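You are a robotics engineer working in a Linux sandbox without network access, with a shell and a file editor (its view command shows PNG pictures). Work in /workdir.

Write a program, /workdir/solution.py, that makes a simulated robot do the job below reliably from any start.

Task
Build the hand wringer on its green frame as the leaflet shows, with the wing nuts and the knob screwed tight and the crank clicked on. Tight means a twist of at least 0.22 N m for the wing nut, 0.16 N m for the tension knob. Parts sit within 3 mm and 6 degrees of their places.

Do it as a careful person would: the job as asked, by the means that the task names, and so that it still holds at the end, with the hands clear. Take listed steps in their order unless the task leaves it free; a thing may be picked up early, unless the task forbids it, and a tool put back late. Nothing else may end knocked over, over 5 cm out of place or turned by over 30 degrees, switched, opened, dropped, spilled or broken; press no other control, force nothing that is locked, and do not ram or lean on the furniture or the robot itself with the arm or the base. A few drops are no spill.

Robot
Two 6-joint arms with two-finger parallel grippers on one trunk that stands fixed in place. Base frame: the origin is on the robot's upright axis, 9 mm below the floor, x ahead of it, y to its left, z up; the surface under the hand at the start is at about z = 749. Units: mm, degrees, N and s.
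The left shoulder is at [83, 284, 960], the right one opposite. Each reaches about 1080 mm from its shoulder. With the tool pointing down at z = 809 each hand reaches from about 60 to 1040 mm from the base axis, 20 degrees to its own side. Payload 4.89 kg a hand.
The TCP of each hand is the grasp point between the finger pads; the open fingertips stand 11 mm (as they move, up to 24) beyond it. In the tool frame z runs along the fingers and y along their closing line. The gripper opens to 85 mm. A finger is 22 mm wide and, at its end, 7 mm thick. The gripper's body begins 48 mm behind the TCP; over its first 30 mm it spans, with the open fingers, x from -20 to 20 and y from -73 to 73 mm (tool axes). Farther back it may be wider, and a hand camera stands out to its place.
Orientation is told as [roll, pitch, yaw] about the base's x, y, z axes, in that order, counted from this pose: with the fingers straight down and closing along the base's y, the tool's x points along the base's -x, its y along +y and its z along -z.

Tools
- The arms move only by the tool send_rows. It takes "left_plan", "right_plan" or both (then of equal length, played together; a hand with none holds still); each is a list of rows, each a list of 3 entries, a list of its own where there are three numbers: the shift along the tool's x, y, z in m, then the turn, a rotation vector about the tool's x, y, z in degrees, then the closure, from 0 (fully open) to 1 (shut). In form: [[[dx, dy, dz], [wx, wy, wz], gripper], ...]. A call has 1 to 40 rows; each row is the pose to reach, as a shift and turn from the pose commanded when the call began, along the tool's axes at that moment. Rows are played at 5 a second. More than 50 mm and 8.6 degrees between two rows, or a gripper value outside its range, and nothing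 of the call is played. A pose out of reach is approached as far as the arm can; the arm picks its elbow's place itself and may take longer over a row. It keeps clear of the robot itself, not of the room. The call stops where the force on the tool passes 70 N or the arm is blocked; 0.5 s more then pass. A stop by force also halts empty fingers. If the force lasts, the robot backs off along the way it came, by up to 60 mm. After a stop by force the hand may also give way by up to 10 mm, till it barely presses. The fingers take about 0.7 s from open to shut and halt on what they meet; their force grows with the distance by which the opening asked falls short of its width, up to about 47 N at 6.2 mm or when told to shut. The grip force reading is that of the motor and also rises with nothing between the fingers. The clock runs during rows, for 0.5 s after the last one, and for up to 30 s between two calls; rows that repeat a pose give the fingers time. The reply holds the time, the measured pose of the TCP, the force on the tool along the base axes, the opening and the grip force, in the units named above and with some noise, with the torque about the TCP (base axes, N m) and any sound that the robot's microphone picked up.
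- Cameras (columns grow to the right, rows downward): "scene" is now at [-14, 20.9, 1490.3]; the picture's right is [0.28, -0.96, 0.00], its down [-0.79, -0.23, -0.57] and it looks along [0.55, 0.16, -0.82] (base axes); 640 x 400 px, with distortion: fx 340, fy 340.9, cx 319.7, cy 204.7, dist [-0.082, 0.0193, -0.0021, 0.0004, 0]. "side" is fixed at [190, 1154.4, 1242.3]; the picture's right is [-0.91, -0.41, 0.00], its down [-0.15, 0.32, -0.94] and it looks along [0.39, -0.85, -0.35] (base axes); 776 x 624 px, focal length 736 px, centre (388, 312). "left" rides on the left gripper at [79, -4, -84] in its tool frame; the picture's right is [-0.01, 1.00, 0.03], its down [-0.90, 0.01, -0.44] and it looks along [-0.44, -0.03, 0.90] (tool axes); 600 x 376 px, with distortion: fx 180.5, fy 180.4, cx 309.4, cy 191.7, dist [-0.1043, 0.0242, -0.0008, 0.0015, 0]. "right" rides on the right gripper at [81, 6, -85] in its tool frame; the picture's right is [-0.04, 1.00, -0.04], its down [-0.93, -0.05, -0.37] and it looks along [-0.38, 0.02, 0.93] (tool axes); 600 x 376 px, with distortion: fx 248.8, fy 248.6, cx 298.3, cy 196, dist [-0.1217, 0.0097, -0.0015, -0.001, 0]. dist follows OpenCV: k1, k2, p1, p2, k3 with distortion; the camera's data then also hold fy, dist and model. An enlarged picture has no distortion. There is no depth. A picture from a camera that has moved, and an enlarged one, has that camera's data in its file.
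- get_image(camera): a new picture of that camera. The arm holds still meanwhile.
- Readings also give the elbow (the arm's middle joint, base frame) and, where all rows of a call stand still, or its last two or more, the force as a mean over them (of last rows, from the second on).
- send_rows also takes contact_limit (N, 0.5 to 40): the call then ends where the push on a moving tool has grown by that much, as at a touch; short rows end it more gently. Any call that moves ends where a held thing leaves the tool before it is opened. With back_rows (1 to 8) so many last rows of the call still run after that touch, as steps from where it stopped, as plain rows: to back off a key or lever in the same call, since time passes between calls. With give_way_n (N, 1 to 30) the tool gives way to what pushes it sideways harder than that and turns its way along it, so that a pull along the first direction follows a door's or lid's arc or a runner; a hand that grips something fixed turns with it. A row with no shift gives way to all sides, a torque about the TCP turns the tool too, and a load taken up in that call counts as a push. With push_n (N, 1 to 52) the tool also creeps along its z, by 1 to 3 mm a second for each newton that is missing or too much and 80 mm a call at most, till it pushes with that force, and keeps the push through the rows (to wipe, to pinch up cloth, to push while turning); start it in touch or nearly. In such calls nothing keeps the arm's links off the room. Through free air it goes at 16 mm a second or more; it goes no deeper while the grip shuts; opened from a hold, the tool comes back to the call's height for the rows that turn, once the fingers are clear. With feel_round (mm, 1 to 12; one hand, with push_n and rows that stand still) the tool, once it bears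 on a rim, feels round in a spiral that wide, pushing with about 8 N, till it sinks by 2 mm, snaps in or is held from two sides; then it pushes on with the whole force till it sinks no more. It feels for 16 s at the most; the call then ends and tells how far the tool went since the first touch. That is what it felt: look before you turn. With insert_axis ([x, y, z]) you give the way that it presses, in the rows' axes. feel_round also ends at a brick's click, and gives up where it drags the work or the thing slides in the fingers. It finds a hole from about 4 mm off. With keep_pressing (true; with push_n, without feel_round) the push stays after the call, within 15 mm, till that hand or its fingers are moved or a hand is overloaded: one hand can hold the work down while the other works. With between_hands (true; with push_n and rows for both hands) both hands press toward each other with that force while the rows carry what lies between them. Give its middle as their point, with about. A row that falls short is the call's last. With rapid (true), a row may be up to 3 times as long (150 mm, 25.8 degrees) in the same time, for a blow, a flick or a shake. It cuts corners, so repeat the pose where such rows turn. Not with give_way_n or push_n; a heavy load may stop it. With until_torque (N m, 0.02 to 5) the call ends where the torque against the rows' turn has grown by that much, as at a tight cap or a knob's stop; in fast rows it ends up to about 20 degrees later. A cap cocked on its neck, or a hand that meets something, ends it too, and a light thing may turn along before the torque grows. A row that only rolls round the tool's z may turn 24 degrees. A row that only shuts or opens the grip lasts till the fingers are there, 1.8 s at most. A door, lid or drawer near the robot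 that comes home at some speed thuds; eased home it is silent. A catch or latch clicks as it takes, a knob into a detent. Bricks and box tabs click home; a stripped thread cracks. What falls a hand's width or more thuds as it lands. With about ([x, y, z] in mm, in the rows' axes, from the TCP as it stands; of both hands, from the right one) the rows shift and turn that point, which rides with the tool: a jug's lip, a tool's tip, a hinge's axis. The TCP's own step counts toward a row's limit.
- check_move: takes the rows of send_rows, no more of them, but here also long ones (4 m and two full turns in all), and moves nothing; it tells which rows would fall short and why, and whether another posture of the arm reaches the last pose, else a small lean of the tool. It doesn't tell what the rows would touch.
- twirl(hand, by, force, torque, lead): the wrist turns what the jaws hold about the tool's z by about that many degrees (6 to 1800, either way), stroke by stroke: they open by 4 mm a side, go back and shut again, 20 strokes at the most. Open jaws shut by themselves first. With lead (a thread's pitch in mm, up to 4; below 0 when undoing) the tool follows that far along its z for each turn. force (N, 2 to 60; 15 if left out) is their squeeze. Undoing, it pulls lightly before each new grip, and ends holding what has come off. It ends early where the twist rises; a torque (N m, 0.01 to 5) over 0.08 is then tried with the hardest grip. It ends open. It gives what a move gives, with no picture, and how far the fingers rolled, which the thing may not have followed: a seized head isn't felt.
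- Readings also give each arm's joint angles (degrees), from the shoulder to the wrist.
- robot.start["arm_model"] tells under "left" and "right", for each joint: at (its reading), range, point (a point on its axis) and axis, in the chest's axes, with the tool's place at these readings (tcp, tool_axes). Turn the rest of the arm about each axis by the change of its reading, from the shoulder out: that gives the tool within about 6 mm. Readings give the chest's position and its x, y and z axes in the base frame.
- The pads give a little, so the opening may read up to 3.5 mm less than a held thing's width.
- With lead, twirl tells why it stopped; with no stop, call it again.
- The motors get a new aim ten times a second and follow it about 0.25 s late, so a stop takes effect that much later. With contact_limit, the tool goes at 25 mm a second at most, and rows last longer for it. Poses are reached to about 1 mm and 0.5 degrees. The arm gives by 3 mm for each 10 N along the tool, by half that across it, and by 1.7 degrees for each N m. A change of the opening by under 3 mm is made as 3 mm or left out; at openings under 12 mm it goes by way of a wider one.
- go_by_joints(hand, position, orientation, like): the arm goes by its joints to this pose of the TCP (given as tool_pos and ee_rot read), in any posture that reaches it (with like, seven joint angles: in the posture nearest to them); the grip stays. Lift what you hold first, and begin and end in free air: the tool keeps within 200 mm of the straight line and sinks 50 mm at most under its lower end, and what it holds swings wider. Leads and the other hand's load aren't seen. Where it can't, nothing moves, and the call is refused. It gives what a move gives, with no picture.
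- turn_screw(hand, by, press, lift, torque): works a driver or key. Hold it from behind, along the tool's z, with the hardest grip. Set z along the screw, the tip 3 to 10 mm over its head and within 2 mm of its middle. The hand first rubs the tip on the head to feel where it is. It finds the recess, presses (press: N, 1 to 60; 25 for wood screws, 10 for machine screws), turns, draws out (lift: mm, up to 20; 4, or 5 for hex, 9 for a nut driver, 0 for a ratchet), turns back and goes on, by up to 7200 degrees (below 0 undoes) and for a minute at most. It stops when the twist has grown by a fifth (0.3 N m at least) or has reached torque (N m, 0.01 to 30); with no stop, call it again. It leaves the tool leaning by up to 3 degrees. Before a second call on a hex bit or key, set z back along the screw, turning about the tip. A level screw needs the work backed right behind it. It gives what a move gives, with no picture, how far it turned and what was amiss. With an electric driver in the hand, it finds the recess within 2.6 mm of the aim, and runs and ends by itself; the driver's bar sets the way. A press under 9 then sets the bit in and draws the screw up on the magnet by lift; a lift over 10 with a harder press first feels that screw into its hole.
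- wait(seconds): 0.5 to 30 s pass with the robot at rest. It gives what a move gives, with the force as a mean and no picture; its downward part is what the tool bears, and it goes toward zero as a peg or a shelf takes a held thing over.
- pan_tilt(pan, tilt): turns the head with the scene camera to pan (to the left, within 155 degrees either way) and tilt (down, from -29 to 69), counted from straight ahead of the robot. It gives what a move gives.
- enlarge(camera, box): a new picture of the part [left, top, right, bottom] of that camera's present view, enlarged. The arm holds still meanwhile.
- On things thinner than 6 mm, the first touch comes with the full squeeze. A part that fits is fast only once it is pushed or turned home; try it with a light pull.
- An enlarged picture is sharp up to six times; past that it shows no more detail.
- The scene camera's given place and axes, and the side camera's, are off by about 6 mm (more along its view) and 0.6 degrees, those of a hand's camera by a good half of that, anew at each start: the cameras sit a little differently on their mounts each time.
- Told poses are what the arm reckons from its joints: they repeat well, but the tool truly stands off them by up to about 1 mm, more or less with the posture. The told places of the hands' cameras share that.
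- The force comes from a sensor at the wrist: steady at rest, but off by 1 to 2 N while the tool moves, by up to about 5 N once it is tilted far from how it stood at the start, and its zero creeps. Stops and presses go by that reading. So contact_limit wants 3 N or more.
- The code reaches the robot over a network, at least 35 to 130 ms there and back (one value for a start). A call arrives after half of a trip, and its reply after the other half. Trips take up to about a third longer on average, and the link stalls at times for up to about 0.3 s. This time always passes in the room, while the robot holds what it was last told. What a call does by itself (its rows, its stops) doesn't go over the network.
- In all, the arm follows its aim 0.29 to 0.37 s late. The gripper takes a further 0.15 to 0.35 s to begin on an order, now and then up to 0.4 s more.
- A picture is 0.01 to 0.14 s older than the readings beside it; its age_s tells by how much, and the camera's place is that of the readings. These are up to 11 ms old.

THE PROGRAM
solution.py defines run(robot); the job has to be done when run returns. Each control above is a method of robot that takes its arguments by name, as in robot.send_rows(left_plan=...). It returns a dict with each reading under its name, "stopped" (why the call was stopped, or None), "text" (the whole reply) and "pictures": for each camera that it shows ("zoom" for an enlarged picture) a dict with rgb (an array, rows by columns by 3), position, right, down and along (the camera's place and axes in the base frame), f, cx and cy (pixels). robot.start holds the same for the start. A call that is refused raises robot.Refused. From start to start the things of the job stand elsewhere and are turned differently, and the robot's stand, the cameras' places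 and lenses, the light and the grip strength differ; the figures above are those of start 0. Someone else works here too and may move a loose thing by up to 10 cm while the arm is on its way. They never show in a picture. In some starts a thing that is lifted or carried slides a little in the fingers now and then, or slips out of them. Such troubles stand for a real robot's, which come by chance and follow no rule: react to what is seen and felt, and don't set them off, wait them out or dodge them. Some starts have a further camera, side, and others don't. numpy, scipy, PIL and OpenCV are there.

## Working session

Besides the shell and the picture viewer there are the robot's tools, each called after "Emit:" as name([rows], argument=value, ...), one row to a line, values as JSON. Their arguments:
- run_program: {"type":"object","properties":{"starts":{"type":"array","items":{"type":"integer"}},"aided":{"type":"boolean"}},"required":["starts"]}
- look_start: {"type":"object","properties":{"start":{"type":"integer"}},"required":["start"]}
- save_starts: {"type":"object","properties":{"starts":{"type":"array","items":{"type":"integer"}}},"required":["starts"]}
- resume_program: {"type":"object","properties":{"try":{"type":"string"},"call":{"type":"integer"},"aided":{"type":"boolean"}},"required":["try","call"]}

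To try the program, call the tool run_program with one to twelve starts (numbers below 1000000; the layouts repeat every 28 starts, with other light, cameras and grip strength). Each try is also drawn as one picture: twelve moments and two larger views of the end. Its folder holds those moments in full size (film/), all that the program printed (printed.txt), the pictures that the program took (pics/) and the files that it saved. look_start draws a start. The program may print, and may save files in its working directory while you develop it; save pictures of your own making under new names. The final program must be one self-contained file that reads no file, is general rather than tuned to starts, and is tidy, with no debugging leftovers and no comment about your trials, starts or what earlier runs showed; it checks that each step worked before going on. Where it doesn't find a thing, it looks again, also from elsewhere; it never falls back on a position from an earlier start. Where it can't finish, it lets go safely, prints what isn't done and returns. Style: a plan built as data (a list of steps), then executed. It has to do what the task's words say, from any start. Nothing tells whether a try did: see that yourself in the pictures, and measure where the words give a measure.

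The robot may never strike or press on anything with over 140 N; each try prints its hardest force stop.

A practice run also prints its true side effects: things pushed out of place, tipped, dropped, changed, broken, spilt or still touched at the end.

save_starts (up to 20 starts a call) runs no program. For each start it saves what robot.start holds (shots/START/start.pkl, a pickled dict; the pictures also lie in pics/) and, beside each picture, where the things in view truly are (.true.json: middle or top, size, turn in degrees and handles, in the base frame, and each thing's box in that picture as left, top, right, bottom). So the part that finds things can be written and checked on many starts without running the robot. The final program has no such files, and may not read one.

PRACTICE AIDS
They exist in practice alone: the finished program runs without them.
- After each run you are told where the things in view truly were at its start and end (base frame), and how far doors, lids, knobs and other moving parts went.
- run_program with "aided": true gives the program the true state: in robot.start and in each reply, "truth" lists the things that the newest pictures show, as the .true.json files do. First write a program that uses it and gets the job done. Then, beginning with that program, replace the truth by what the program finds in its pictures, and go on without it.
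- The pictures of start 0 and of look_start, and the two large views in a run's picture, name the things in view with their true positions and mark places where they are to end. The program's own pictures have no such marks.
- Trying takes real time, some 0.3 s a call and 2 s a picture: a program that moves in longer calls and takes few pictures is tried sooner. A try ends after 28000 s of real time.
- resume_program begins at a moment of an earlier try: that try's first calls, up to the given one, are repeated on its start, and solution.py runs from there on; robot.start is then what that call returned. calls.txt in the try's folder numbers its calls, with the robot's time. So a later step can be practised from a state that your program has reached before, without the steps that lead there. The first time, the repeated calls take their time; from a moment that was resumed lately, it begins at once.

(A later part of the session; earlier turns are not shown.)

```bash
cd /workdir/dev; cat p3_robot.py p4_see.py
```

```text
# ---------------------------------------------------------------- the arms and cameras

class Trouble(Exception):
    """Something did not go as it should; the step looks again and retries."""


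DOWN = turn(y=180)
SCATTER = np.diag([0.3, 0.3, 0.3, 0.2, 0.2, 0.2]) ** 2


def upright_tool(x, y, z, yaw=0.0):
    return shift(x, y, z) @ turn(z=yaw) @ DOWN


def between(A, B, length=40.0, angle=7.5):
    """Poses in even steps from A (left out) to B."""
    d = six_of(inv(A) @ B)
    n = max(1, math.ceil(np.linalg.norm(d[:3]) / length), math.ceil(np.linalg.norm(d[3:]) / angle))
    return [A @ motion(d * k / n) for k in range(1, n + 1)]


def enlarged(robot, camera, view, points, margin):
    """An enlarged picture of the part of the view that holds the points."""
    near = np.atleast_2d(points)
    near = near[(near - view.pose[:3, 3]) @ view.pose[:3, 2] > 25]
    size = np.array([view.width, view.height], float)
    uv = np.clip(view.project(near), 0, size) if len(near) else np.array([[0, 0], size])
    pad = margin * view.scale(near.mean(0)) if len(near) else 0
    half = size / 2 * np.clip(((np.ptp(uv, axis=0) + 2 * pad) / size).max(), 1 / 6, 1)
    if half[0] > 0.42 * size[0]:
        return robot.get_image(camera=camera)["pictures"][camera]
    middle = np.clip((uv.min(0) + uv.max(0)) / 2, half, size - half)
    return robot.enlarge(camera=camera, box=[int(v) for v in np.r_[middle - half, middle + half]])["pictures"]["zoom"]


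class Arm:
    def __init__(self, robot, name):
        self.robot, self.name = robot, name
        self.side = 1 if name == "left" else -1
        model = robot.start["arm_model"][name]
        point, axis = np.array(model["point"]) + robot.start["chest position"], np.array(model["axis"])
        across, wrist = axis[1], point[6] + axis[6] * ((point[5] - point[6]) @ axis[6])
        self.shoulder = np.r_[point[0, :2], point[1, 2]]
        self.upper, self.fore, self.knuckle = (np.linalg.norm(np.cross(b - a, across)) for a, b in
                                               ((point[1], point[3]), (point[3], point[4]), (point[4], wrist)))
        self.offset = (wrist - point[0]) @ across
        self.hand = np.linalg.norm(np.array(model["tcp"]) + robot.start["chest position"] - wrist)
        self.closure, self.load = 0.0, None
        self.barred = []          # places to which the wrist did not get
        self.read(robot.start)
        self.aim, self.doubt = self.pose, 0.05 * SCATTER
        self.view = Picture(robot.start["pictures"][name])
        self.told_mount = inv(self.pose) @ self.view.pose
        self.mount = self.told_mount.copy()

    def read(self, reply):
        self.pose = shift(*reply[self.name + "_tool_pos"])
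        self.pose[:3, :3] = Rotation.from_euler("xyz", reply[self.name + "_ee_rot"], degrees=True).as_matrix() @ DOWN[:3, :3]
        self.gap = reply[self.name + "_finger_gap"]
        self.force = np.array(reply[self.name + "_contact_force"])
        self.torque = np.array(reply[self.name + "_wrist_torque"])
        self.spin = reply[self.name + "_joint angles"][-1]
        self.reply = reply
        return reply

    def posture(self, tool):
        """For a pose of the tool: the arm's heading, the wrist's spin and points along the arm's last links,
        or None where the arm cannot take it with ease."""
        z = tool[:3, 2]
        wrist = tool[:3, 3] - self.hand * z
        span = wrist - self.shoulder
        if math.hypot(*span[:2]) < abs(self.offset) + 60 or (wrist[0] < 230 and abs(wrist[1]) < 300):
            return None
        course = math.atan2(span[1], span[0]) - math.asin(self.offset / math.hypot(*span[:2]))
        ahead = np.array([math.cos(course), math.sin(course), 0])
        across = np.array([-ahead[1], ahead[0], 0])
        if abs(z @ across) > 0.93:
            return None
        link = unit(np.cross(z, across))
        knuckle = wrist - self.knuckle * link
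        r, h = (knuckle - self.shoulder) @ ahead, knuckle[2] - self.shoulder[2]
        cosine = (r * r + h * h - self.upper ** 2 - self.fore ** 2) / (2 * self.upper * self.fore)
        if not -0.88 < cosine < 0.975:
            return None
        bend = math.acos(cosine)
        lean = math.atan2(r, h) - math.atan2(self.fore * math.sin(bend), self.upper + self.fore * cosine)
        pitch = math.degrees(lean + bend + math.atan2(link[2], link @ ahead))
        spin = math.degrees(math.atan2(-np.cross(link, tool[:3, 0]) @ -z, -link @ tool[:3, 0]))
        if not -55 < pitch < 262:
            return None
        elbow = self.shoulder + self.upper * (math.sin(lean) * ahead + math.cos(lean) * Z)
        forearm = knuckle - self.offset * across
        outward = -np.sign(self.offset) * across
        links = ((wrist + 45 * z, wrist - 20 * z), (wrist, knuckle - 20 * link), (knuckle, forearm + 25 * outward), (forearm, elbow))
        links = np.vstack([np.linspace(a, b, 2 + int(np.linalg.norm(a - b) / 35)) for a, b in links])
        if np.linalg.norm(links[:, :2] - self.shoulder[:2] * [1, -1], axis=1).min() < 300:
            return None
        return math.degrees(course), spin, links

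    def reckon(self, aim, doubt=0.0, at_rest=True):
        """Rows count from the commanded pose, which is not told: it is tracked, and drawn toward the measured one."""
        step = inv(self.aim) @ aim
        carry = np.kron(np.eye(2), step[:3, :3].T)
        carry[:3, 3:] = step[:3, :3].T @ np.cross(np.radians(step[:3, 3]), np.eye(3))
        self.aim, self.doubt = aim, carry @ self.doubt @ carry.T + (doubt + 0.003) * SCATTER
        miss = six_of(inv(aim) @ self.pose)
        if np.linalg.norm(miss[:3]) > 12: say("  MISS", self.robot._n, miss, at_rest, self.force, self.reply[self.name + "_joint angles"])      # dev
        if at_rest and np.linalg.norm(self.force[:2]) < 4 and abs(self.force[2]) < 9:
            if miss @ np.linalg.solve(self.doubt + SCATTER, miss) > 40:
                self.doubt += 20 * SCATTER
            gain = self.doubt @ np.linalg.inv(self.doubt + SCATTER)
            self.aim, self.doubt = aim @ motion(gain @ miss), self.doubt - gain @ self.doubt

    def halted(self, expected):
        """Whether the last call stopped early, as it might. Any other stop is trouble, and so is a load that is gone."""
        stopped = self.reply["stopped"] or ""
        if self.load and (self.gap < self.load.gap - 4 or "left the tool" in stopped):
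            say("  SLIP", self.robot._n, stopped[:60], self.gap, self.load.gap, self.pose[:3, 3], self.pose[:3, 3] - self.load.thing.centre)      # dev
            raise Trouble("the %s slipped from the fingers" % self.load.thing.kind.name)
        if stopped and not expected:
            raise Trouble(stopped)
        return bool(stopped)

    def follow(self, poses, gap=None, settle=0, **stops):
        """Plays the poses, as rows; returns whether one of the stops ended them."""
        if gap is not None:
            self.closure = float(np.clip(1 - gap / FULL_GAP, 0, 1))
        poses = list(poses) + [poses[-1]] * settle
        while poses:
            back, rows = inv(self.aim), []
            for pose in poses[:40]:
                d = six_of(back @ pose)
                if np.linalg.norm(d[3:]) > 165:
                    break
                rows.append([(d[:3] / 1000).tolist(), d[3:].tolist(), self.closure])
            if self.read(self.robot.send_rows(**{self.name + "_plan": rows}, **stops))["stopped"]:
                line = [T for a, b in zip([self.aim] + poses, poses[:len(rows)]) for T in between(a, b, 0.5, 0.5)]
                self.reckon(min(line, key=lambda T: sum(apart(T, self.pose))), 2)
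            else:
                self.reckon(poses[len(rows) - 1], at_rest=len(rows) == len(poses))
            if self.halted(stops):
                return True
            poses = poses[len(rows):]
            if poses:
                poses = between(self.aim, poses[0], 48, 8.4) + poses[1:]
        return False

    def move(self, goal, length=40.0, angle=7.5, **options):
        return self.follow(between(self.aim, goal, length, angle), **options)

    def settle_at(self, goal):
        """Goes gently to a nearby pose, exactly if it is in free air."""
        for _ in range(3):
            if self.move(goal, 5, 2, settle=1, contact_limit=12) or apart(self.pose, goal)[0] < 0.7:
                break

    def feel_to(self, goal, limit=6.0, length=3.0):
        """Goes straight to the pose, slowly; returns whether the tool met something on the way."""
        return self.move(goal, length, 1.5, contact_limit=limit)

    def roll(self, angle, step=22.5, pitch=0.0, **stops):
        """Turns the tool about its own axis, along a thread of that pitch; returns whether a stop ended the turn."""
        count = math.ceil(abs(angle) / step)
        for turns in np.array_split(np.full(count, angle / count), math.ceil(count / 40)):
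            before = self.spin
            rows = [[[0, 0, pitch * a / 360e3], [0, 0, a], self.closure] for a in turns.cumsum().tolist()]
            stopped = self.read(self.robot.send_rows(**{self.name + "_plan": rows}, **stops))["stopped"]
            done = before - self.spin if stopped else turns.sum()
            self.reckon(self.aim @ shift(z=pitch * done / 360) @ turn(z=done), 2 if stopped else 0)
            if self.halted(stops):
                return True
        return False

    def set_gap(self, gap):
        self.follow([self.aim], gap)

    def look(self, points, margin=12.0):
        self.view.pose = self.pose @ self.mount
        data = enlarged(self.robot, self.name, self.view, points, margin)
        tool = camera_pose(data) @ inv(self.told_mount)
        return Picture(data, tool @ self.mount, tool)

    def screen(self, picture):
        return gripper(round(min(max(self.gap, 0), FULL_GAP)), False), picture.tool


# ---------------------------------------------------------------- finding things in pictures

PAINTS = {      # brightness, red over green and green over blue against the table's (logarithms), and their spreads
    "table": ((-0.15, 0.0, 0.0), (0.22, 0.03, 0.04)),
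    "green": ((-0.55, -0.42, -0.05), (0.4, 0.17, 0.11)),
    "red": ((-0.7, 0.85, -0.05), (0.45, 0.3, 0.3)),
    "brass": ((-0.35, 0.14, 0.64), (0.35, 0.1, 0.25)),
    "wood": ((-0.35, 0.21, 0.27), (0.35, 0.115, 0.14)),
    "brown": ((-0.95, 0.25, 0.05), (0.3, 0.16, 0.12)),
    "black": ((-1.2, -0.05, -0.08), (0.35, 0.1, 0.1)),
    "steel": ((-0.3, -0.05, -0.1), (0.42, 0.07, 0.07)),
    "grey": ((-0.45, -0.07, -0.14), (0.22, 0.08, 0.07)),
    "white": ((0.2, -0.045, -0.075), (0.22, 0.07, 0.06))}
LYING = (5, 5, 0.3, 0.05, 0.05, 8)        # how far the pose of a thing on the table may be off


def tones(rgb):
    r, g, b = np.moveaxis(np.log(rgb.astype(np.float32) + 8), -1, 0)
    return np.stack([(r + g + b) / 3, r - g, g - b], -1)


def likeness(colours, paint):
    middle, spread = np.float32(PAINTS[paint])
    return np.exp(-0.5 * (((colours - middle) / spread) ** 2).sum(-1))


def table_top(bare, least):
    """The convex hull of the largest patch of bare table that is at least so wide."""
    patches = cv2.morphologyEx(cv2.medianBlur(bare.astype(np.uint8), 5), cv2.MORPH_OPEN, np.ones((least, least)))
    outlines = cv2.findContours(patches, cv2.RETR_EXTERNAL, cv2.CHAIN_APPROX_SIMPLE)[0]
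    top = np.zeros(bare.shape, np.float32)
    return cv2.fillConvexPoly(top, cv2.convexHull(max(outlines, key=cv2.contourArea)), 1) if outlines else top


class Overhead(Picture):
    """A picture redrawn as if its camera looked straight down, with maps of the paints and of the edges' directions."""

    def __init__(self, picture, space, screens):
        eye, size = picture.pose[:3, 3], np.array([picture.width, picture.height])
        self.source, self.level, self.low, self.high = picture, space[:, 2].min(), space[:, :2].min(0), space[:, :2].max(0)
        seen = picture.on_level(box((0, 0.5, 1), (0, 0.5, 1), (0,))[:, :2] * size, self.level)
        self.grain = max(0.6, 1 / picture.scale(seen[4]))
        cast = eye + (space - eye) * (eye[2] - self.level) / np.maximum(eye[2] - space[:, 2:], 20)
        low = np.maximum(cast.min(0), seen.min(0))
        high = np.maximum(np.minimum(cast.max(0), seen.max(0)), low + 30)
        xs, ys = np.meshgrid(np.arange(low[0], high[0], self.grain), np.arange(high[1], low[1], -self.grain))
        ground = np.stack([xs, ys, np.full(xs.shape, self.level)], -1)
        uv = picture.project(ground.reshape(-1, 3)).reshape(xs.shape + (2,))
        super().__init__({"rgb": sample(picture.rgb, uv), "f": (eye[2] - self.level) / self.grain,
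                          "cx": (eye[0] - low[0]) / self.grain, "cy": (high[1] - eye[1]) / self.grain}, shift(*eye) @ turn(x=180))
        self.open = picture.inside(uv, 2).astype(np.float32)
        for shape, pose in screens:
            self.cover(shape, pose)
        colours = tones(cv2.GaussianBlur(self.rgb, (0, 0), 0.7))
        plain = colours[(self.open > 0) & self.within(ground) & (np.abs(colours[..., 1:] - 0.1) < 0.22).all(-1)]
        colours -= np.median(plain, axis=0) if len(plain) else 0
        like = {paint: likeness(colours, paint) for paint in PAINTS}
        rivals = 4 * like["table"] + 0.3 * np.max(list(like.values()), axis=0) + 0.01
        self.maps = {paint: like[paint] / (0.7 * like[paint] + rivals) for paint in PAINTS}
        self.top = table_top((self.open > 0) & (like["table"] > 0.07), round(12 / self.grain))
        gx, gy = (cv2.Sobel(self.smooth, cv2.CV_32F, *order, scale=1 / 8) for order in ((1, 0), (0, 1)))
        energy = (gx * gx + gy * gy).sum(-1) + 30
        self.maps["straight"] = cv2.GaussianBlur((gx * gx - gy * gy).sum(-1) / energy, (0, 0), 1)
        self.maps["slanted"] = cv2.GaussianBlur((2 * gx * gy).sum(-1) / energy, (0, 0), 1)
        neutral = np.exp(-0.5 * (((colours[..., 1:] + 0.05) / 0.15) ** 2).sum(-1))
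        self.maps["wire"] = np.maximum(self.maps["steel"], np.maximum(self.maps["black"], (1 - 30 / energy) * neutral))
        self.maps["print"] = np.clip(4 * cv2.blur(1 - 30 / energy, (round(50 / self.grain),) * 2) - 0.6, 0, 1)

    def within(self, points):
        return ((points[..., :2] >= self.low) & (points[..., :2] <= self.high)).all(-1)

    def quality(self, point):
        """How well the point shows: steep and close views are the best."""
        ray = point - self.pose[:3, 3]
        return unit(ray)[2] ** 4 * min(self.source.f[0] / np.linalg.norm(ray), 2.0)

    def outlines(self, shape, pose, origin=0, step=1):
        below = [s for s in (apply(pose, solid) for solid in shape.solids) if s[:, 2].max() < self.pose[2, 3] - 5]
        return [cv2.convexHull(((self.project(s) - origin) / step * 16).astype(np.int32)) for s in below]

    def cover(self, shape, pose):
        """Leaves out what this shape takes up."""
        taken = np.zeros(self.open.shape, np.uint8)
        for outline in self.outlines(shape, pose):
            cv2.fillConvexPoly(taken, outline, 1, shift=4)
        self.open[cv2.dilate(taken, None, iterations=math.ceil(1.5 / self.grain)) > 0] = 0

    def blots(self, kind, most):
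        """The places that look most like the kind's paint, with their strengths."""
        radius = min(kind.shape.radius, 1.5 * np.median(kind.shape.high - kind.shape.low)) / self.grain
        paint = self.maps[kind.paints.split()[0]] * self.open * (1 if kind is LEAFLET else self.top)
        blur = [cv2.blur(cv2.blur(paint, (n, n)), (n, n)) for n in (2 * round(k * radius) + 1 for k in (0.35, 1.2))]
        strength, found = blur[0] - 0.7 * blur[1], []
        while len(found) < most and strength.max() > 0.06:
            _, best, _, uv = cv2.minMaxLoc(strength)
            cv2.circle(strength, uv, round(radius), 0, -1)
            spot = self.on_level(uv, self.level + apply(kind.faces[0], kind.shape.centre)[2])[0]
            if self.within(spot):
                found.append((best, spot))
        return found

    def stencils(self, kind, pose, origin, step, size):
        """What the maps should hold where the thing has this pose."""
        paints = kind.paints.split()
        layers = {name: np.zeros((size, size), np.float32) for name in paints + ["open", "straight", "slanted"]}
        for k, outline in enumerate(self.outlines(kind.shape, pose, origin, step)):
            for name in (paints[min(k, len(paints) - 1)], "open"):
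                cv2.fillConvexPoly(layers[name], outline, 1, shift=4)
        body = layers["open"]
        ring = cv2.dilate(body, None, iterations=1 + math.ceil(4 / (step * self.grain))) - cv2.dilate(body, None)
        area = sum(layers[name].sum() for name in set(paints)) + 1e-6
        for name in set(paints):
            layers[name] = (layers[name] - 0.7 * ring * layers[name].sum() / (ring.sum() + 1e-6)) / area
        body /= body.sum() + 1e-6
        index, outline = kind.shape.edges_seen(apply(inv(pose), self.pose[:3, 3]), 250)
        points = kind.shape.points[index]
        uv = self.project(apply(pose, points))
        along = self.project(apply(pose, points + kind.shape.along[index])) - uv
        weight = np.linalg.norm(along, axis=1) * kind.shape.weight[index] * np.where(outline, 1, 0.5)
        angle = 2 * np.arctan2(along[:, 1], along[:, 0])
        u, v = np.clip(np.round((uv - origin) / step).astype(int), 0, size - 1).T
        np.add.at(layers["straight"], (v, u), -np.cos(angle) * weight / weight.sum())
        np.add.at(layers["slanted"], (v, u), -np.sin(angle) * weight / weight.sum())
        return layers

    def match(self, kind, poses, reach):
        """Slides the thing up to reach over the table from each of the poses, which share their middle. Returns,
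        for each, the best score (up to 1), the pose with it and the share of the thing that is in view."""
        step = max(1, round(min(kind.shape.radius / 45, reach / 10) / self.grain))
        uv = self.project(np.vstack([apply(pose, box(*zip(kind.shape.low, kind.shape.high))) for pose in poses]))
        slack = math.ceil(reach / self.grain / step)
        size = math.ceil((np.ptp(uv, axis=0).max() + 12 / self.grain) / step) + 4
        corner = np.round((uv.min(0) + uv.max(0) - size * step) / 2)
        across = size + 2 * slack

        def window(image):
            return cv2.warpAffine(image, np.c_[np.eye(2), slack * step - corner], (across * step,) * 2, flags=cv2.INTER_NEAREST)
        windows, shown, found = {}, window(self.open), []
        for pose in poses:
            layers = self.stencils(kind, pose, corner + (step - 1) / 2, step, size)
            for name in layers.keys() - windows.keys():
                windows[name] = cv2.resize(shown if name == "open" else window(self.maps[name]) * shown,
                                           (across, across), interpolation=cv2.INTER_AREA)
            total = sum(cv2.matchTemplate(windows[name], layer, cv2.TM_CCORR) for name, layer in layers.items() if name != "open")
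            _, score, _, (u, v) = cv2.minMaxLoc(total)
            share = (windows["open"][v:v + size, u:u + size] * layers["open"]).sum()
            mm = step / self.scale(apply(pose, kind.shape.centre))
            found.append((score / 2, shift((u - slack) * mm, (slack - v) * mm) @ pose, share))
        return found


def lying(kind, faces, spot, level):
    """The poses, all round, in which a thing may lie at the spot."""
    poses = []
    for face in faces:
        alike = sum(abs((face @ twin @ inv(face))[2, 2] - 1) < 1e-6 for twin in kind.twins)
        count = math.ceil(360 / alike / np.clip(400 / kind.shape.radius, 4, 15))
        poses += [shift(*spot, level) @ turn(z=k * 360 / alike / count) @ face for k in range(count)]
    return [pose for pose in poses if kind not in FACING or abs(heading(pose[:3, 0])) < 35]


def refine_lying(pictures, kind, pose, reaches, screens, shake=False):
    """Fits a thing that lies on the table; a round one on its side may also have rolled."""
    if kind.round and abs(pose[2, 2]) < 0.5:
        return refine(pictures, kind.shape, pose, (5, 5, 0.6, 8, 0.05, 8), reaches, screens, turn(z=heading(pose[:3, 2])), shake)
    return refine(pictures, kind.shape, pose, LYING, reaches, screens, upright(pose), shake)


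def rate(views, kind, pose):
    """How well the views bear out that the thing is there."""
    scores, shares = np.array([view.match(kind, [pose], 2.0)[0][::2] for view in views]).T
    weights = np.array([view.quality(apply(pose, kind.shape.centre)) for view in views]) * shares
    return min(1, shares.sum() / 0.8) * (scores @ weights) / (shares @ weights + 1e-6)


def overlap(shape, pose, other, other_pose):
    middle = apply(inv(other_pose) @ pose, [shape.solids[0].mean(0)])
    return other.depth(middle)[0] > -2 or distance(shape, pose, other, other_pose, 1) < -3


def sightings(views, kind, faces, screens, most):
    """Poses, with their scores, in which the views may show a thing of this kind."""
    blots = [(strength * view.quality(spot) ** 0.5, spot, view) for view in views for strength, spot in view.blots(kind, most)]
    shape, found, tried = kind.shape, [], []
    near = min(shape.radius, 60)
    for _, spot, view in sorted(blots, key=lambda blot: -blot[0]):
        if len(tried) >= 2 * most or sum(np.linalg.norm(spot - other) < near for other in tried) >= 2 \
                or any(score > 0.65 and shape.depth(apply(inv(pose), [spot]))[0] > -8 for score, pose in found):
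            continue
        tried.append(spot)
        matches = sorted(view.match(kind, lying(kind, faces, spot[:2], view.level), 0.7 * shape.radius + 8), key=lambda m: -m[0])
        best, first, _ = matches[0]
        rivals = [pose for score, pose, _ in matches if score > max(best - 0.06, 0.3)
                  and all(apart(pose, first @ twin)[1] > 50 for twin in kind.twins)]
        middle = apply(first, shape.centre)
        showing = [v for v in views if v is not view and v.source.inside(v.source.project(middle), -near * v.source.scale(middle))[0]]
        showing = [view] + sorted(showing, key=lambda v: -v.quality(middle))[:4]
        reach = 2 * max(view.grain, shape.radius / 45)
        for pose in [first] + rivals[:1]:
            pose, _ = refine_lying([v.source for v in showing], kind, pose, (reach + 2, reach, 2), screens)
            found.append((rate(showing, kind, pose), pose))
    return found


def search(views, wanted, known, leasts, anyhow=False):
    """Looks for the wanted kinds (one entry a thing) among the known shapes, if anyhow then also on their rarer faces;
    returns the kinds and poses found."""
    wanted, known, found = list(wanted), list(known), []
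    for least in leasts:
        rated = [(*seen, kind) for kind in dict.fromkeys(wanted)
                 for seen in sightings(views, kind, kind.faces + kind.tumbled * anyhow, known, wanted.count(kind) + 1 + (least < 0.5))]
        for score, pose, kind in sorted(rated, key=lambda r: -r[0]):
            if score > least - 0.06 * (kind in (GREY, WHITE)) and kind in wanted and not any(overlap(kind.shape, pose, *other) for other in known):
                wanted.remove(kind)
                known.append((kind.shape, pose))
                found.append((kind, pose, score))
                for view in views:
                    view.cover(kind.shape, pose)
    return found
```

```bash
cd /workdir/dev; cat p5_world.py p5b_survey.py
```

```text
# ---------------------------------------------------------------- what stands where, and the ways between

@dataclass(eq=False)
class Thing:
    kind: Kind
    pose: np.ndarray
    state: str = "loose"      # or "held", "lost", "fitted", "fixed"

    @property
    def corners(self):
        return apply(self.pose, self.kind.shape.corners)

    @property
    def centre(self):
        return apply(self.pose, self.kind.shape.centre)


@dataclass
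class Load:
    thing: Thing
    grasp: Grasp
    pose: np.ndarray          # of the thing, in the tool's axes
    gap: float = 0.0

    def tool_at(self, pose):
        """The tool's pose that brings the thing to this pose."""
        spin = heading((self.grasp.pose @ self.pose)[:3, 0]) if self.thing.kind.round else 0
        return pose @ turn(z=spin) @ inv(self.pose)


def lifted(pose, height):
    return shift(z=height) @ pose


def backed(tool, length):
    return tool @ shift(z=-length)


def lean_and_yaw(tool):
    """The tool's orientation as a lean from straight down, after a turn about the upright."""
    axis = np.cross(-Z, tool[:3, 2])
    lean = unit(axis) * math.degrees(math.atan2(np.linalg.norm(axis), -tool[2, 2]))
    return lean, heading(-(turn(*-lean) @ tool)[:3, 0])


BENCH_HEIGHT = 745.0      # a first guess, till the frame is found


class World:
    LINK_RADIUS = 62.0

    def __init__(self, robot):
        self.robot = robot
        self.arms = [Arm(robot, "left"), Arm(robot, "right")]
        self.things = []
        self.frame = None

    @property
    def table(self):
        return self.frame.pose[2, 3] if self.frame else BENCH_HEIGHT

    def of(self, kind, state=None):
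        return [thing for thing in self.things if thing.kind is kind and state in (None, thing.state)]

    def screens(self, picture, arm=None, but=None):
        """What may hide a thing in this picture."""
        near = [(t.kind.shape, t.pose) for t in self.things if t is not but and t.state != "held"]
        return near + ([arm.screen(picture)] if arm else [])

    def clearance(self, arm, tool, gap, load=None, skip=(), limit=25.0, floor=True):
        """How far the hand, its arm and its load keep from everything, up to the limit; None if out of reach."""
        posture = arm.posture(tool)
        if posture is None:
            return None
        links = posture[2]
        bodies = [(gripper(round(gap)), tool)] + ([(load.thing.kind.shape, tool @ load.pose)] if load else [])
        if floor:
            limit = min(limit, min(apply(T, s.corners)[:, 2].min() for s, T in bodies) - self.table + 1)
        limit = min(limit, links[:, 2].min() - self.LINK_RADIUS - self.table)
        for thing in self.things:
            if thing.state != "held" and thing not in skip and not (load and thing is load.thing):
                for shape, pose in bodies:
                    limit = distance(shape, pose, thing.kind.shape, thing.pose, limit)
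                near = links[np.linalg.norm(links - thing.centre, axis=1) < thing.kind.shape.radius + 80]
                if len(near):
                    skin = apply(thing.pose, thing.kind.shape.skin[::3])
                    limit = min(limit, np.linalg.norm(near[:, None] - skin, axis=2).min() - self.LINK_RADIUS,
                                -thing.kind.shape.depth(apply(inv(thing.pose), near)).max() + 25)
        return limit

    def is_clear(self, arm, tools, gap, margin, **more):
        for tool in tools:
            room = self.clearance(arm, tool, gap, limit=margin, **more)
            if room is None or room < margin:
                return False
        return True

    def sweep(self, arm, A, B, height):
        """Up from A to the height, across to over B and down; the wrist keeps away from its stop."""
        (lean_a, yaw_a), (lean_b, yaw_b) = lean_and_yaw(A), lean_and_yaw(B)
        ends = [arm.posture(T) for T in (A, B)]
        yaw_a, yaw_b = (yaw if end is None else end[0] + end[1] + wrap(yaw - end[0] - end[1])
                        for yaw, end in zip((yaw_a, yaw_b), ends))
        a, b = np.r_[A[:2, 3], max(height, A[2, 3]), lean_a, yaw_a], np.r_[B[:2, 3], max(height, B[2, 3]), lean_b, yaw_b]
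        n = max(1, math.ceil(np.linalg.norm((b - a)[:3]) / 40),
                math.ceil((np.linalg.norm(lean_b - lean_a) + abs(yaw_b - yaw_a)) / 8))
        across = [shift(*v[:3]) @ turn(*v[3:6]) @ turn(z=v[6]) @ DOWN for v in np.linspace(a, b, n + 1)]
        rise = between(A, across[0]) if height > A[2, 3] + 0.5 else []
        sink = between(across[-1], B) if height > B[2, 3] + 0.5 else []
        return rise, across, sink

    def straight_route(self, arm, A, B, gap, load):
        """A low, clear way for the tool up from A, straight across and down to B, or None."""
        room = [self.clearance(arm, T, gap, load) for T in (A, B)]
        if room[1] is None:
            return None
        room = [-99 if r is None else min(r - 1.5, 12) for r in room]
        low, high = sorted((A[2, 3], B[2, 3]))

        @functools.lru_cache(None)
        def free_above(end, height):
            return room[end] == -99 or self.is_clear(arm, [lifted((A, B)[end], height)], gap, min(room[end], 2.5), load=load)
        for height in np.r_[np.arange(high, max(high + 1, self.table + 480), 30), np.arange(high - 50, low - 50, -50)]:
            rise, across, sink = self.sweep(arm, A, B, height)
            postures = [arm.posture(T) for T in across[1:]]
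            spun = [posture[1] for posture in postures if posture]
            halves = [T for a, b in zip(across[:-1], across[1:]) for T in between(a, b, 21, 4.2)]
            if all(postures) and np.abs(spun).max() < 174 and (np.abs(np.diff(spun)) < 60).all() \
                    and all(free_above(end, h) for end in (0, 1) for h in range(15, int(height - (A, B)[end][2, 3]) + 1, 15)) \
                    and self.is_clear(arm, halves[:-1], gap, max(room) if len(across) > 3 else min(room), load=load):
                return rise + across[1:] + sink
        return None

    def route(self, arm, A, B, gap, load=None):
        """A clear way from A to B, if need be with a step away from the frame or round by the robot's side; or None."""
        way, outward = self.straight_route(arm, A, B, gap, load), self.frame.pose[:3, 0] if self.frame else X
        if way or arm.posture(B) is None:
            return way
        asides = [shift(*outward * length) @ T for length in (-35, 35, -70, 70) for T in (A, B)]
        rounds = [upright_tool(x, arm.side * y, self.table + 350) for x, y in ((470, 250), (400, 60), (560, 480))]
        overs = [upright_tool(*T[:2, 3], self.table + 310, lean_and_yaw(T)[1]) for T in (A, B)]
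        for via in [backed(A, 60), backed(B, 60)] + overs + asides[:4] + rounds + asides[4:]:
            first = self.is_clear(arm, [via], gap, 4, load=load) and self.straight_route(arm, A, via, gap, load)
            second = first and self.straight_route(arm, via, B, gap, load)
            if second:
                return first + second
        return None

    def park_pose(self, arm):
        return upright_tool(330, arm.side * 740, self.table + 380, arm.side * 45)

    def go(self, arm, goal, gap=None):
        """Takes the tool to the goal, with the other arm out of the way."""
        other = self.arms[1 - self.arms.index(arm)]
        if goal is not None and apart(other.pose, self.park_pose(other))[0] > 20:
            self.go(other, None)
        goal = self.park_pose(arm) if goal is None else goal
        way = self.route(arm, arm.aim, goal, max(arm.gap, gap or 0, 0), arm.load)
        if way is None:
            raise Trouble("no clear way for the %s arm" % arm.name)
        arm.follow(way or [goal], gap, settle=2)
        if 3 < apart(arm.pose, goal)[0] < 60:
            arm.settle_at(goal)
        if apart(arm.pose, goal)[0] > 8:
            arm.barred.append(backed(goal, arm.hand)[:3, 3])
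            raise Trouble("the %s arm fell short" % arm.name)


# ---------------------------------------------------------------- looking round

def variety(tools):
    """How much the orientations of these poses differ, about all axes."""
    turns = np.array([tool[:3, :3] for tool in tools])
    turns -= turns.mean(0)
    return round(np.linalg.det(np.einsum("kij,kil->jl", turns, turns) + 0.01 * np.eye(3)), 9)


class Surveyor(World):
    def viewpoints(self, arm, target, length, leans=(0, 18, 36), margin=25):
        """The tool's poses from which its camera, at that length, has the target well clear of the fingers."""
        aim = arm.mount[:3, 3] + length * np.array([-0.26, 0, 0.966])
        for yaw, lean in itertools.product(sorted(range(-150, 181, 30), key=abs), leans):
            tool = shift(*target) @ turn(z=yaw) @ turn(y=-lean) @ DOWN @ shift(*-aim)
            if self.is_clear(arm, [tool], FULL_GAP, margin) and abs(arm.posture(tool)[1]) < 160:
                yield tool

    def overhead(self, picture, space, arm=None, but=None):
        return Overhead(picture, space, self.screens(picture, arm, but))

    def find_frame(self):
        """Finds the frame and the leaflet roughly, with the head's camera."""
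        for arm in self.arms:
            self.go(arm, None, FULL_GAP)
        space = box((350, 1150), (-400, 600), (self.table, self.table + 260))
        for pan, tilt in ((12, 50), (-5, 42), (25, 56)):
            self.robot.pan_tilt(pan=pan, tilt=tilt)
            view = self.overhead(Picture(self.robot.get_image(camera="scene")["pictures"]["scene"]), space)
            keep("scene", view.source)
            for kind, least in ((FRAME, 0.4), (LEAFLET, 0.28)):
                if not self.of(kind):
                    self.things += [Thing(kind, pose, "fixed") for _, pose, _ in search([view], [kind], [], (least,))]
            if len(self.things) == 2:
                break
        if not self.of(FRAME):
            raise Trouble("the frame is not in sight")
        self.frame = self.of(FRAME)[0]

    def view_frame(self):
        """Pictures of the frame from all round, each with its arm and with the frame's pose as it shows there."""
        views = []
        for arm in self.arms:
            choice, tools = list(self.viewpoints(arm, self.frame.centre, 390, margin=40)), []
            while choice and len(tools) < 4:
                tools.append(choice.pop(int(np.argmax([variety(tools + [tool]) for tool in choice]))))
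            for tool in sorted(tools, key=lambda T: arm.side * arm.posture(T)[1]):
                try:
                    self.go(arm, tool, FULL_GAP)
                except Trouble:
                    continue
                picture = arm.look(self.frame.corners, 25)
                view = self.overhead(picture, self.around(self.frame.centre, 220, STUD_TOP), arm, self.frame)
                pose, ray = view.match(FRAME, [self.frame.pose], 55)[0][1], unit(self.frame.centre - picture.pose[:3, 3])
                for depth in (0, -10, 10, -20, 20):
                    fit, support = refine([picture], FRAME.shape, shift(*ray * depth) @ pose, (8, 8, 8, 0.5, 0.5, 2),
                                          (8, 6, 4, 3, 2, 1.5, 1), [arm.screen(picture)])
                    if support > 0.68:
                        self.frame.pose = upright(fit)
                        views.append((picture, arm, fit))
                        break
                say("frame view", arm.name, support, depth, six_of(fit))
        return views

    def calibrate(self, views):
        """Finds the frame exactly, and how each hand's camera truly sits."""
        if any(sum(arm is other for _, other, _ in views) < 2 for arm in self.arms):
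            raise Trouble("the frame does not show well enough")
        hand = {id(picture): self.arms.index(arm) for picture, arm, _ in views}
        start, spread, marks = self.frame.pose, np.array([8, 8, 8, 2] + [3, 3, 3, 0.35, 0.35, 0.35] * 2), FRAME.shape.skin[::20]

        def frame_pose(x):
            return start @ motion(np.r_[x[:3], 0, 0, x[3]])

        def mount(x, k):
            return self.arms[k].told_mount @ motion(x[4 + 6 * k:10 + 6 * k])

        def in_camera(x, picture):
            return inv(picture.tool @ mount(x, hand[id(picture)])) @ frame_pose(x)

        def misfit(x):
            return np.concatenate([x / spread] + [(p.pixels(apply(in_camera(x, p), marks)) - p.project(apply(fit, marks))).ravel()
                                                  for p, _, fit in views])
        rough = least_squares(misfit, np.zeros(len(spread)), loss="soft_l1", x_scale=spread).x
        fine = fit_edges([view[0] for view in views], FRAME.shape, lambda x, p: in_camera(rough + x, p), spread / 3, (2, 1.2, 0.8)).x
        self.frame.pose = frame_pose(rough + fine)
        for k, arm in enumerate(self.arms):
            arm.mount = mount(rough + fine, k)
        for picture, arm, _ in views:
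            picture.pose = picture.tool @ arm.mount
            keep("cal", picture)
        say("calibrated", (rough + fine)[4:], np.abs(fine).max(), six_of(self.frame.pose))

    def around(self, point, reach, height=110):
        return box(pm(reach), pm(reach), (0, height)) + [point[0], point[1], self.table]

    def look_down(self, spot, length, half, turned=0):
        """A picture of the table round the spot from above, with the arm that took it, if a hand gets there."""
        target = np.r_[spot[:2], self.table]
        for arm in sorted(self.arms, key=lambda arm: np.linalg.norm(arm.shoulder - target)):
            tools = list(itertools.islice(self.viewpoints(arm, target, length, (-10, 8, 25), 30), 4 * turned + 1))
            if tools and not arm.load and self.route(arm, arm.aim, tools[-1], FULL_GAP):
                self.go(arm, tools[-1], FULL_GAP)
                patch = shift(*target) @ turn(z=heading(tools[-1][:3, 0]))
                picture = arm.look(apply(patch, box(pm(0.6 * half), pm(half), (0,))), 0)
                keep("sweep", picture)
                return [(picture, arm)]
        return []

    def missing(self):
        return [kind for kind in LOOSE for _ in range(kind.count - len(self.of(kind)))]

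    def add_found(self, views, wanted, leasts, anyhow):
        known = [(t.kind.shape, t.pose) for t in self.things if t.state != "held"]
        for kind, pose, score in search(views, wanted, known, leasts, anyhow):
            self.things.append(Thing(kind, pose))
            self.things[-1].score = score

    def take_stock(self, shots, anyhow=True):
        """Finds whatever is not yet known in the pictures, the large things first."""
        space = box((-370, 340), (-660, 620), (0, 110)) + self.frame.pose[:3, 3]
        views = [self.overhead(picture, space, arm) for picture, arm in shots]
        self.add_found(views, [kind for kind in self.missing() if kind.shape.radius > 35], (0.6, 0.47), anyhow)
        rollers = self.of(GREY, "loose") + self.of(WHITE, "loose")
        if len(rollers) == 2 and not self.of(CRADLE):
            x, y, _ = (rollers[0].pose + rollers[1].pose)[:3, 3] / 2
            self.things.append(Thing(CRADLE, shift(x, y, self.table) @ turn(z=heading(rollers[0].pose[:3, 0])), "fixed"))
            for view in views:
                view.cover(CRADLE.shape, self.things[-1].pose)
        self.add_found(views, self.missing(), (0.5, 0.42), anyhow)

    def place_leaflet(self, shots):
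        for leaflet in self.of(LEAFLET):
            space = self.around(leaflet.centre, 260, 200)
            views = [self.overhead(picture, space, arm, leaflet) for picture, arm in shots]
            for view in views:
                view.maps["print"] *= 0.1
            pivot = shift(*leaflet.centre)
            poses = [pivot @ turn(z=yaw) @ inv(pivot) @ lifted(leaflet.pose, self.table - leaflet.pose[2, 3]) for yaw in range(-10, 11, 2)]
            starts = sorted((max(view.match(LEAFLET, poses, 45), key=lambda m: m[0]) for view in views), key=lambda m: -m[0])
            fits = []
            for start in [shift(dx) @ pose for _, pose, _ in starts[:3] for dx in (0, 12)] + poses[::2]:
                fits.append(refine([view.source for view in views], LEAFLET.shape, start, (15, 15, 0.3, 0.05, 0.05, 8),
                                   (18, 12, 8, 5, 3, 2), [(FRAME.shape, self.frame.pose)]))
                if fits[-1][1] > 0.62:
                    break
            say("leaflet", [(round(f[1], 2), six_of(f[0])[[0, 1, 5]]) for f in fits])
            leaflet.pose = max(fits, key=lambda fit: fit[1])[0]

    def scan_table(self, turned=0):
        offsets = ((-160, -400), (90, -380), (-190, -20), (170, 0), (110, 400), (-160, 380))
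        return [shot for offset in offsets for shot in self.look_down(self.frame.pose[:2, 3] + offset, 470 - 70 * turned, 320, turned)]

    def survey(self):
        self.find_frame()
        views = self.view_frame()
        self.calibrate(views)
        shots = [view[:2] for view in views] + self.scan_table()
        self.place_leaflet(shots)
        self.take_stock(shots, False)
        if self.missing():
            self.take_stock(self.scan_table(1))
        self.area = np.vstack([thing.corners[:, :2] for thing in self.things if thing.kind is not LEAFLET])
        say("survey", [(t.kind.name, round(t.score, 2)) for t in self.things if getattr(t, "score", 1) < 0.5], [k.name for k in self.missing()])

    def find_again(self, kind, spot):
        """Looks for a thing that is not where it was: round that spot first, then all over the table.
        Returns whether it is found."""
        count, half = len(self.of(kind)), kind.shape.radius + 120
        for look in (lambda: self.look_down(spot, 2 * half + 30, 1.6 * half), lambda: self.look_down(spot, 440, 400, 1),
                     self.scan_table, lambda: self.scan_table(1)):
            self.take_stock(look())
            if len(self.of(kind)) > count:
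                say("found again", kind.name, self.of(kind)[-1].score, self.of(kind)[-1].centre, self.of(kind)[-1].pose[2, :3])
                return True
        return False
```

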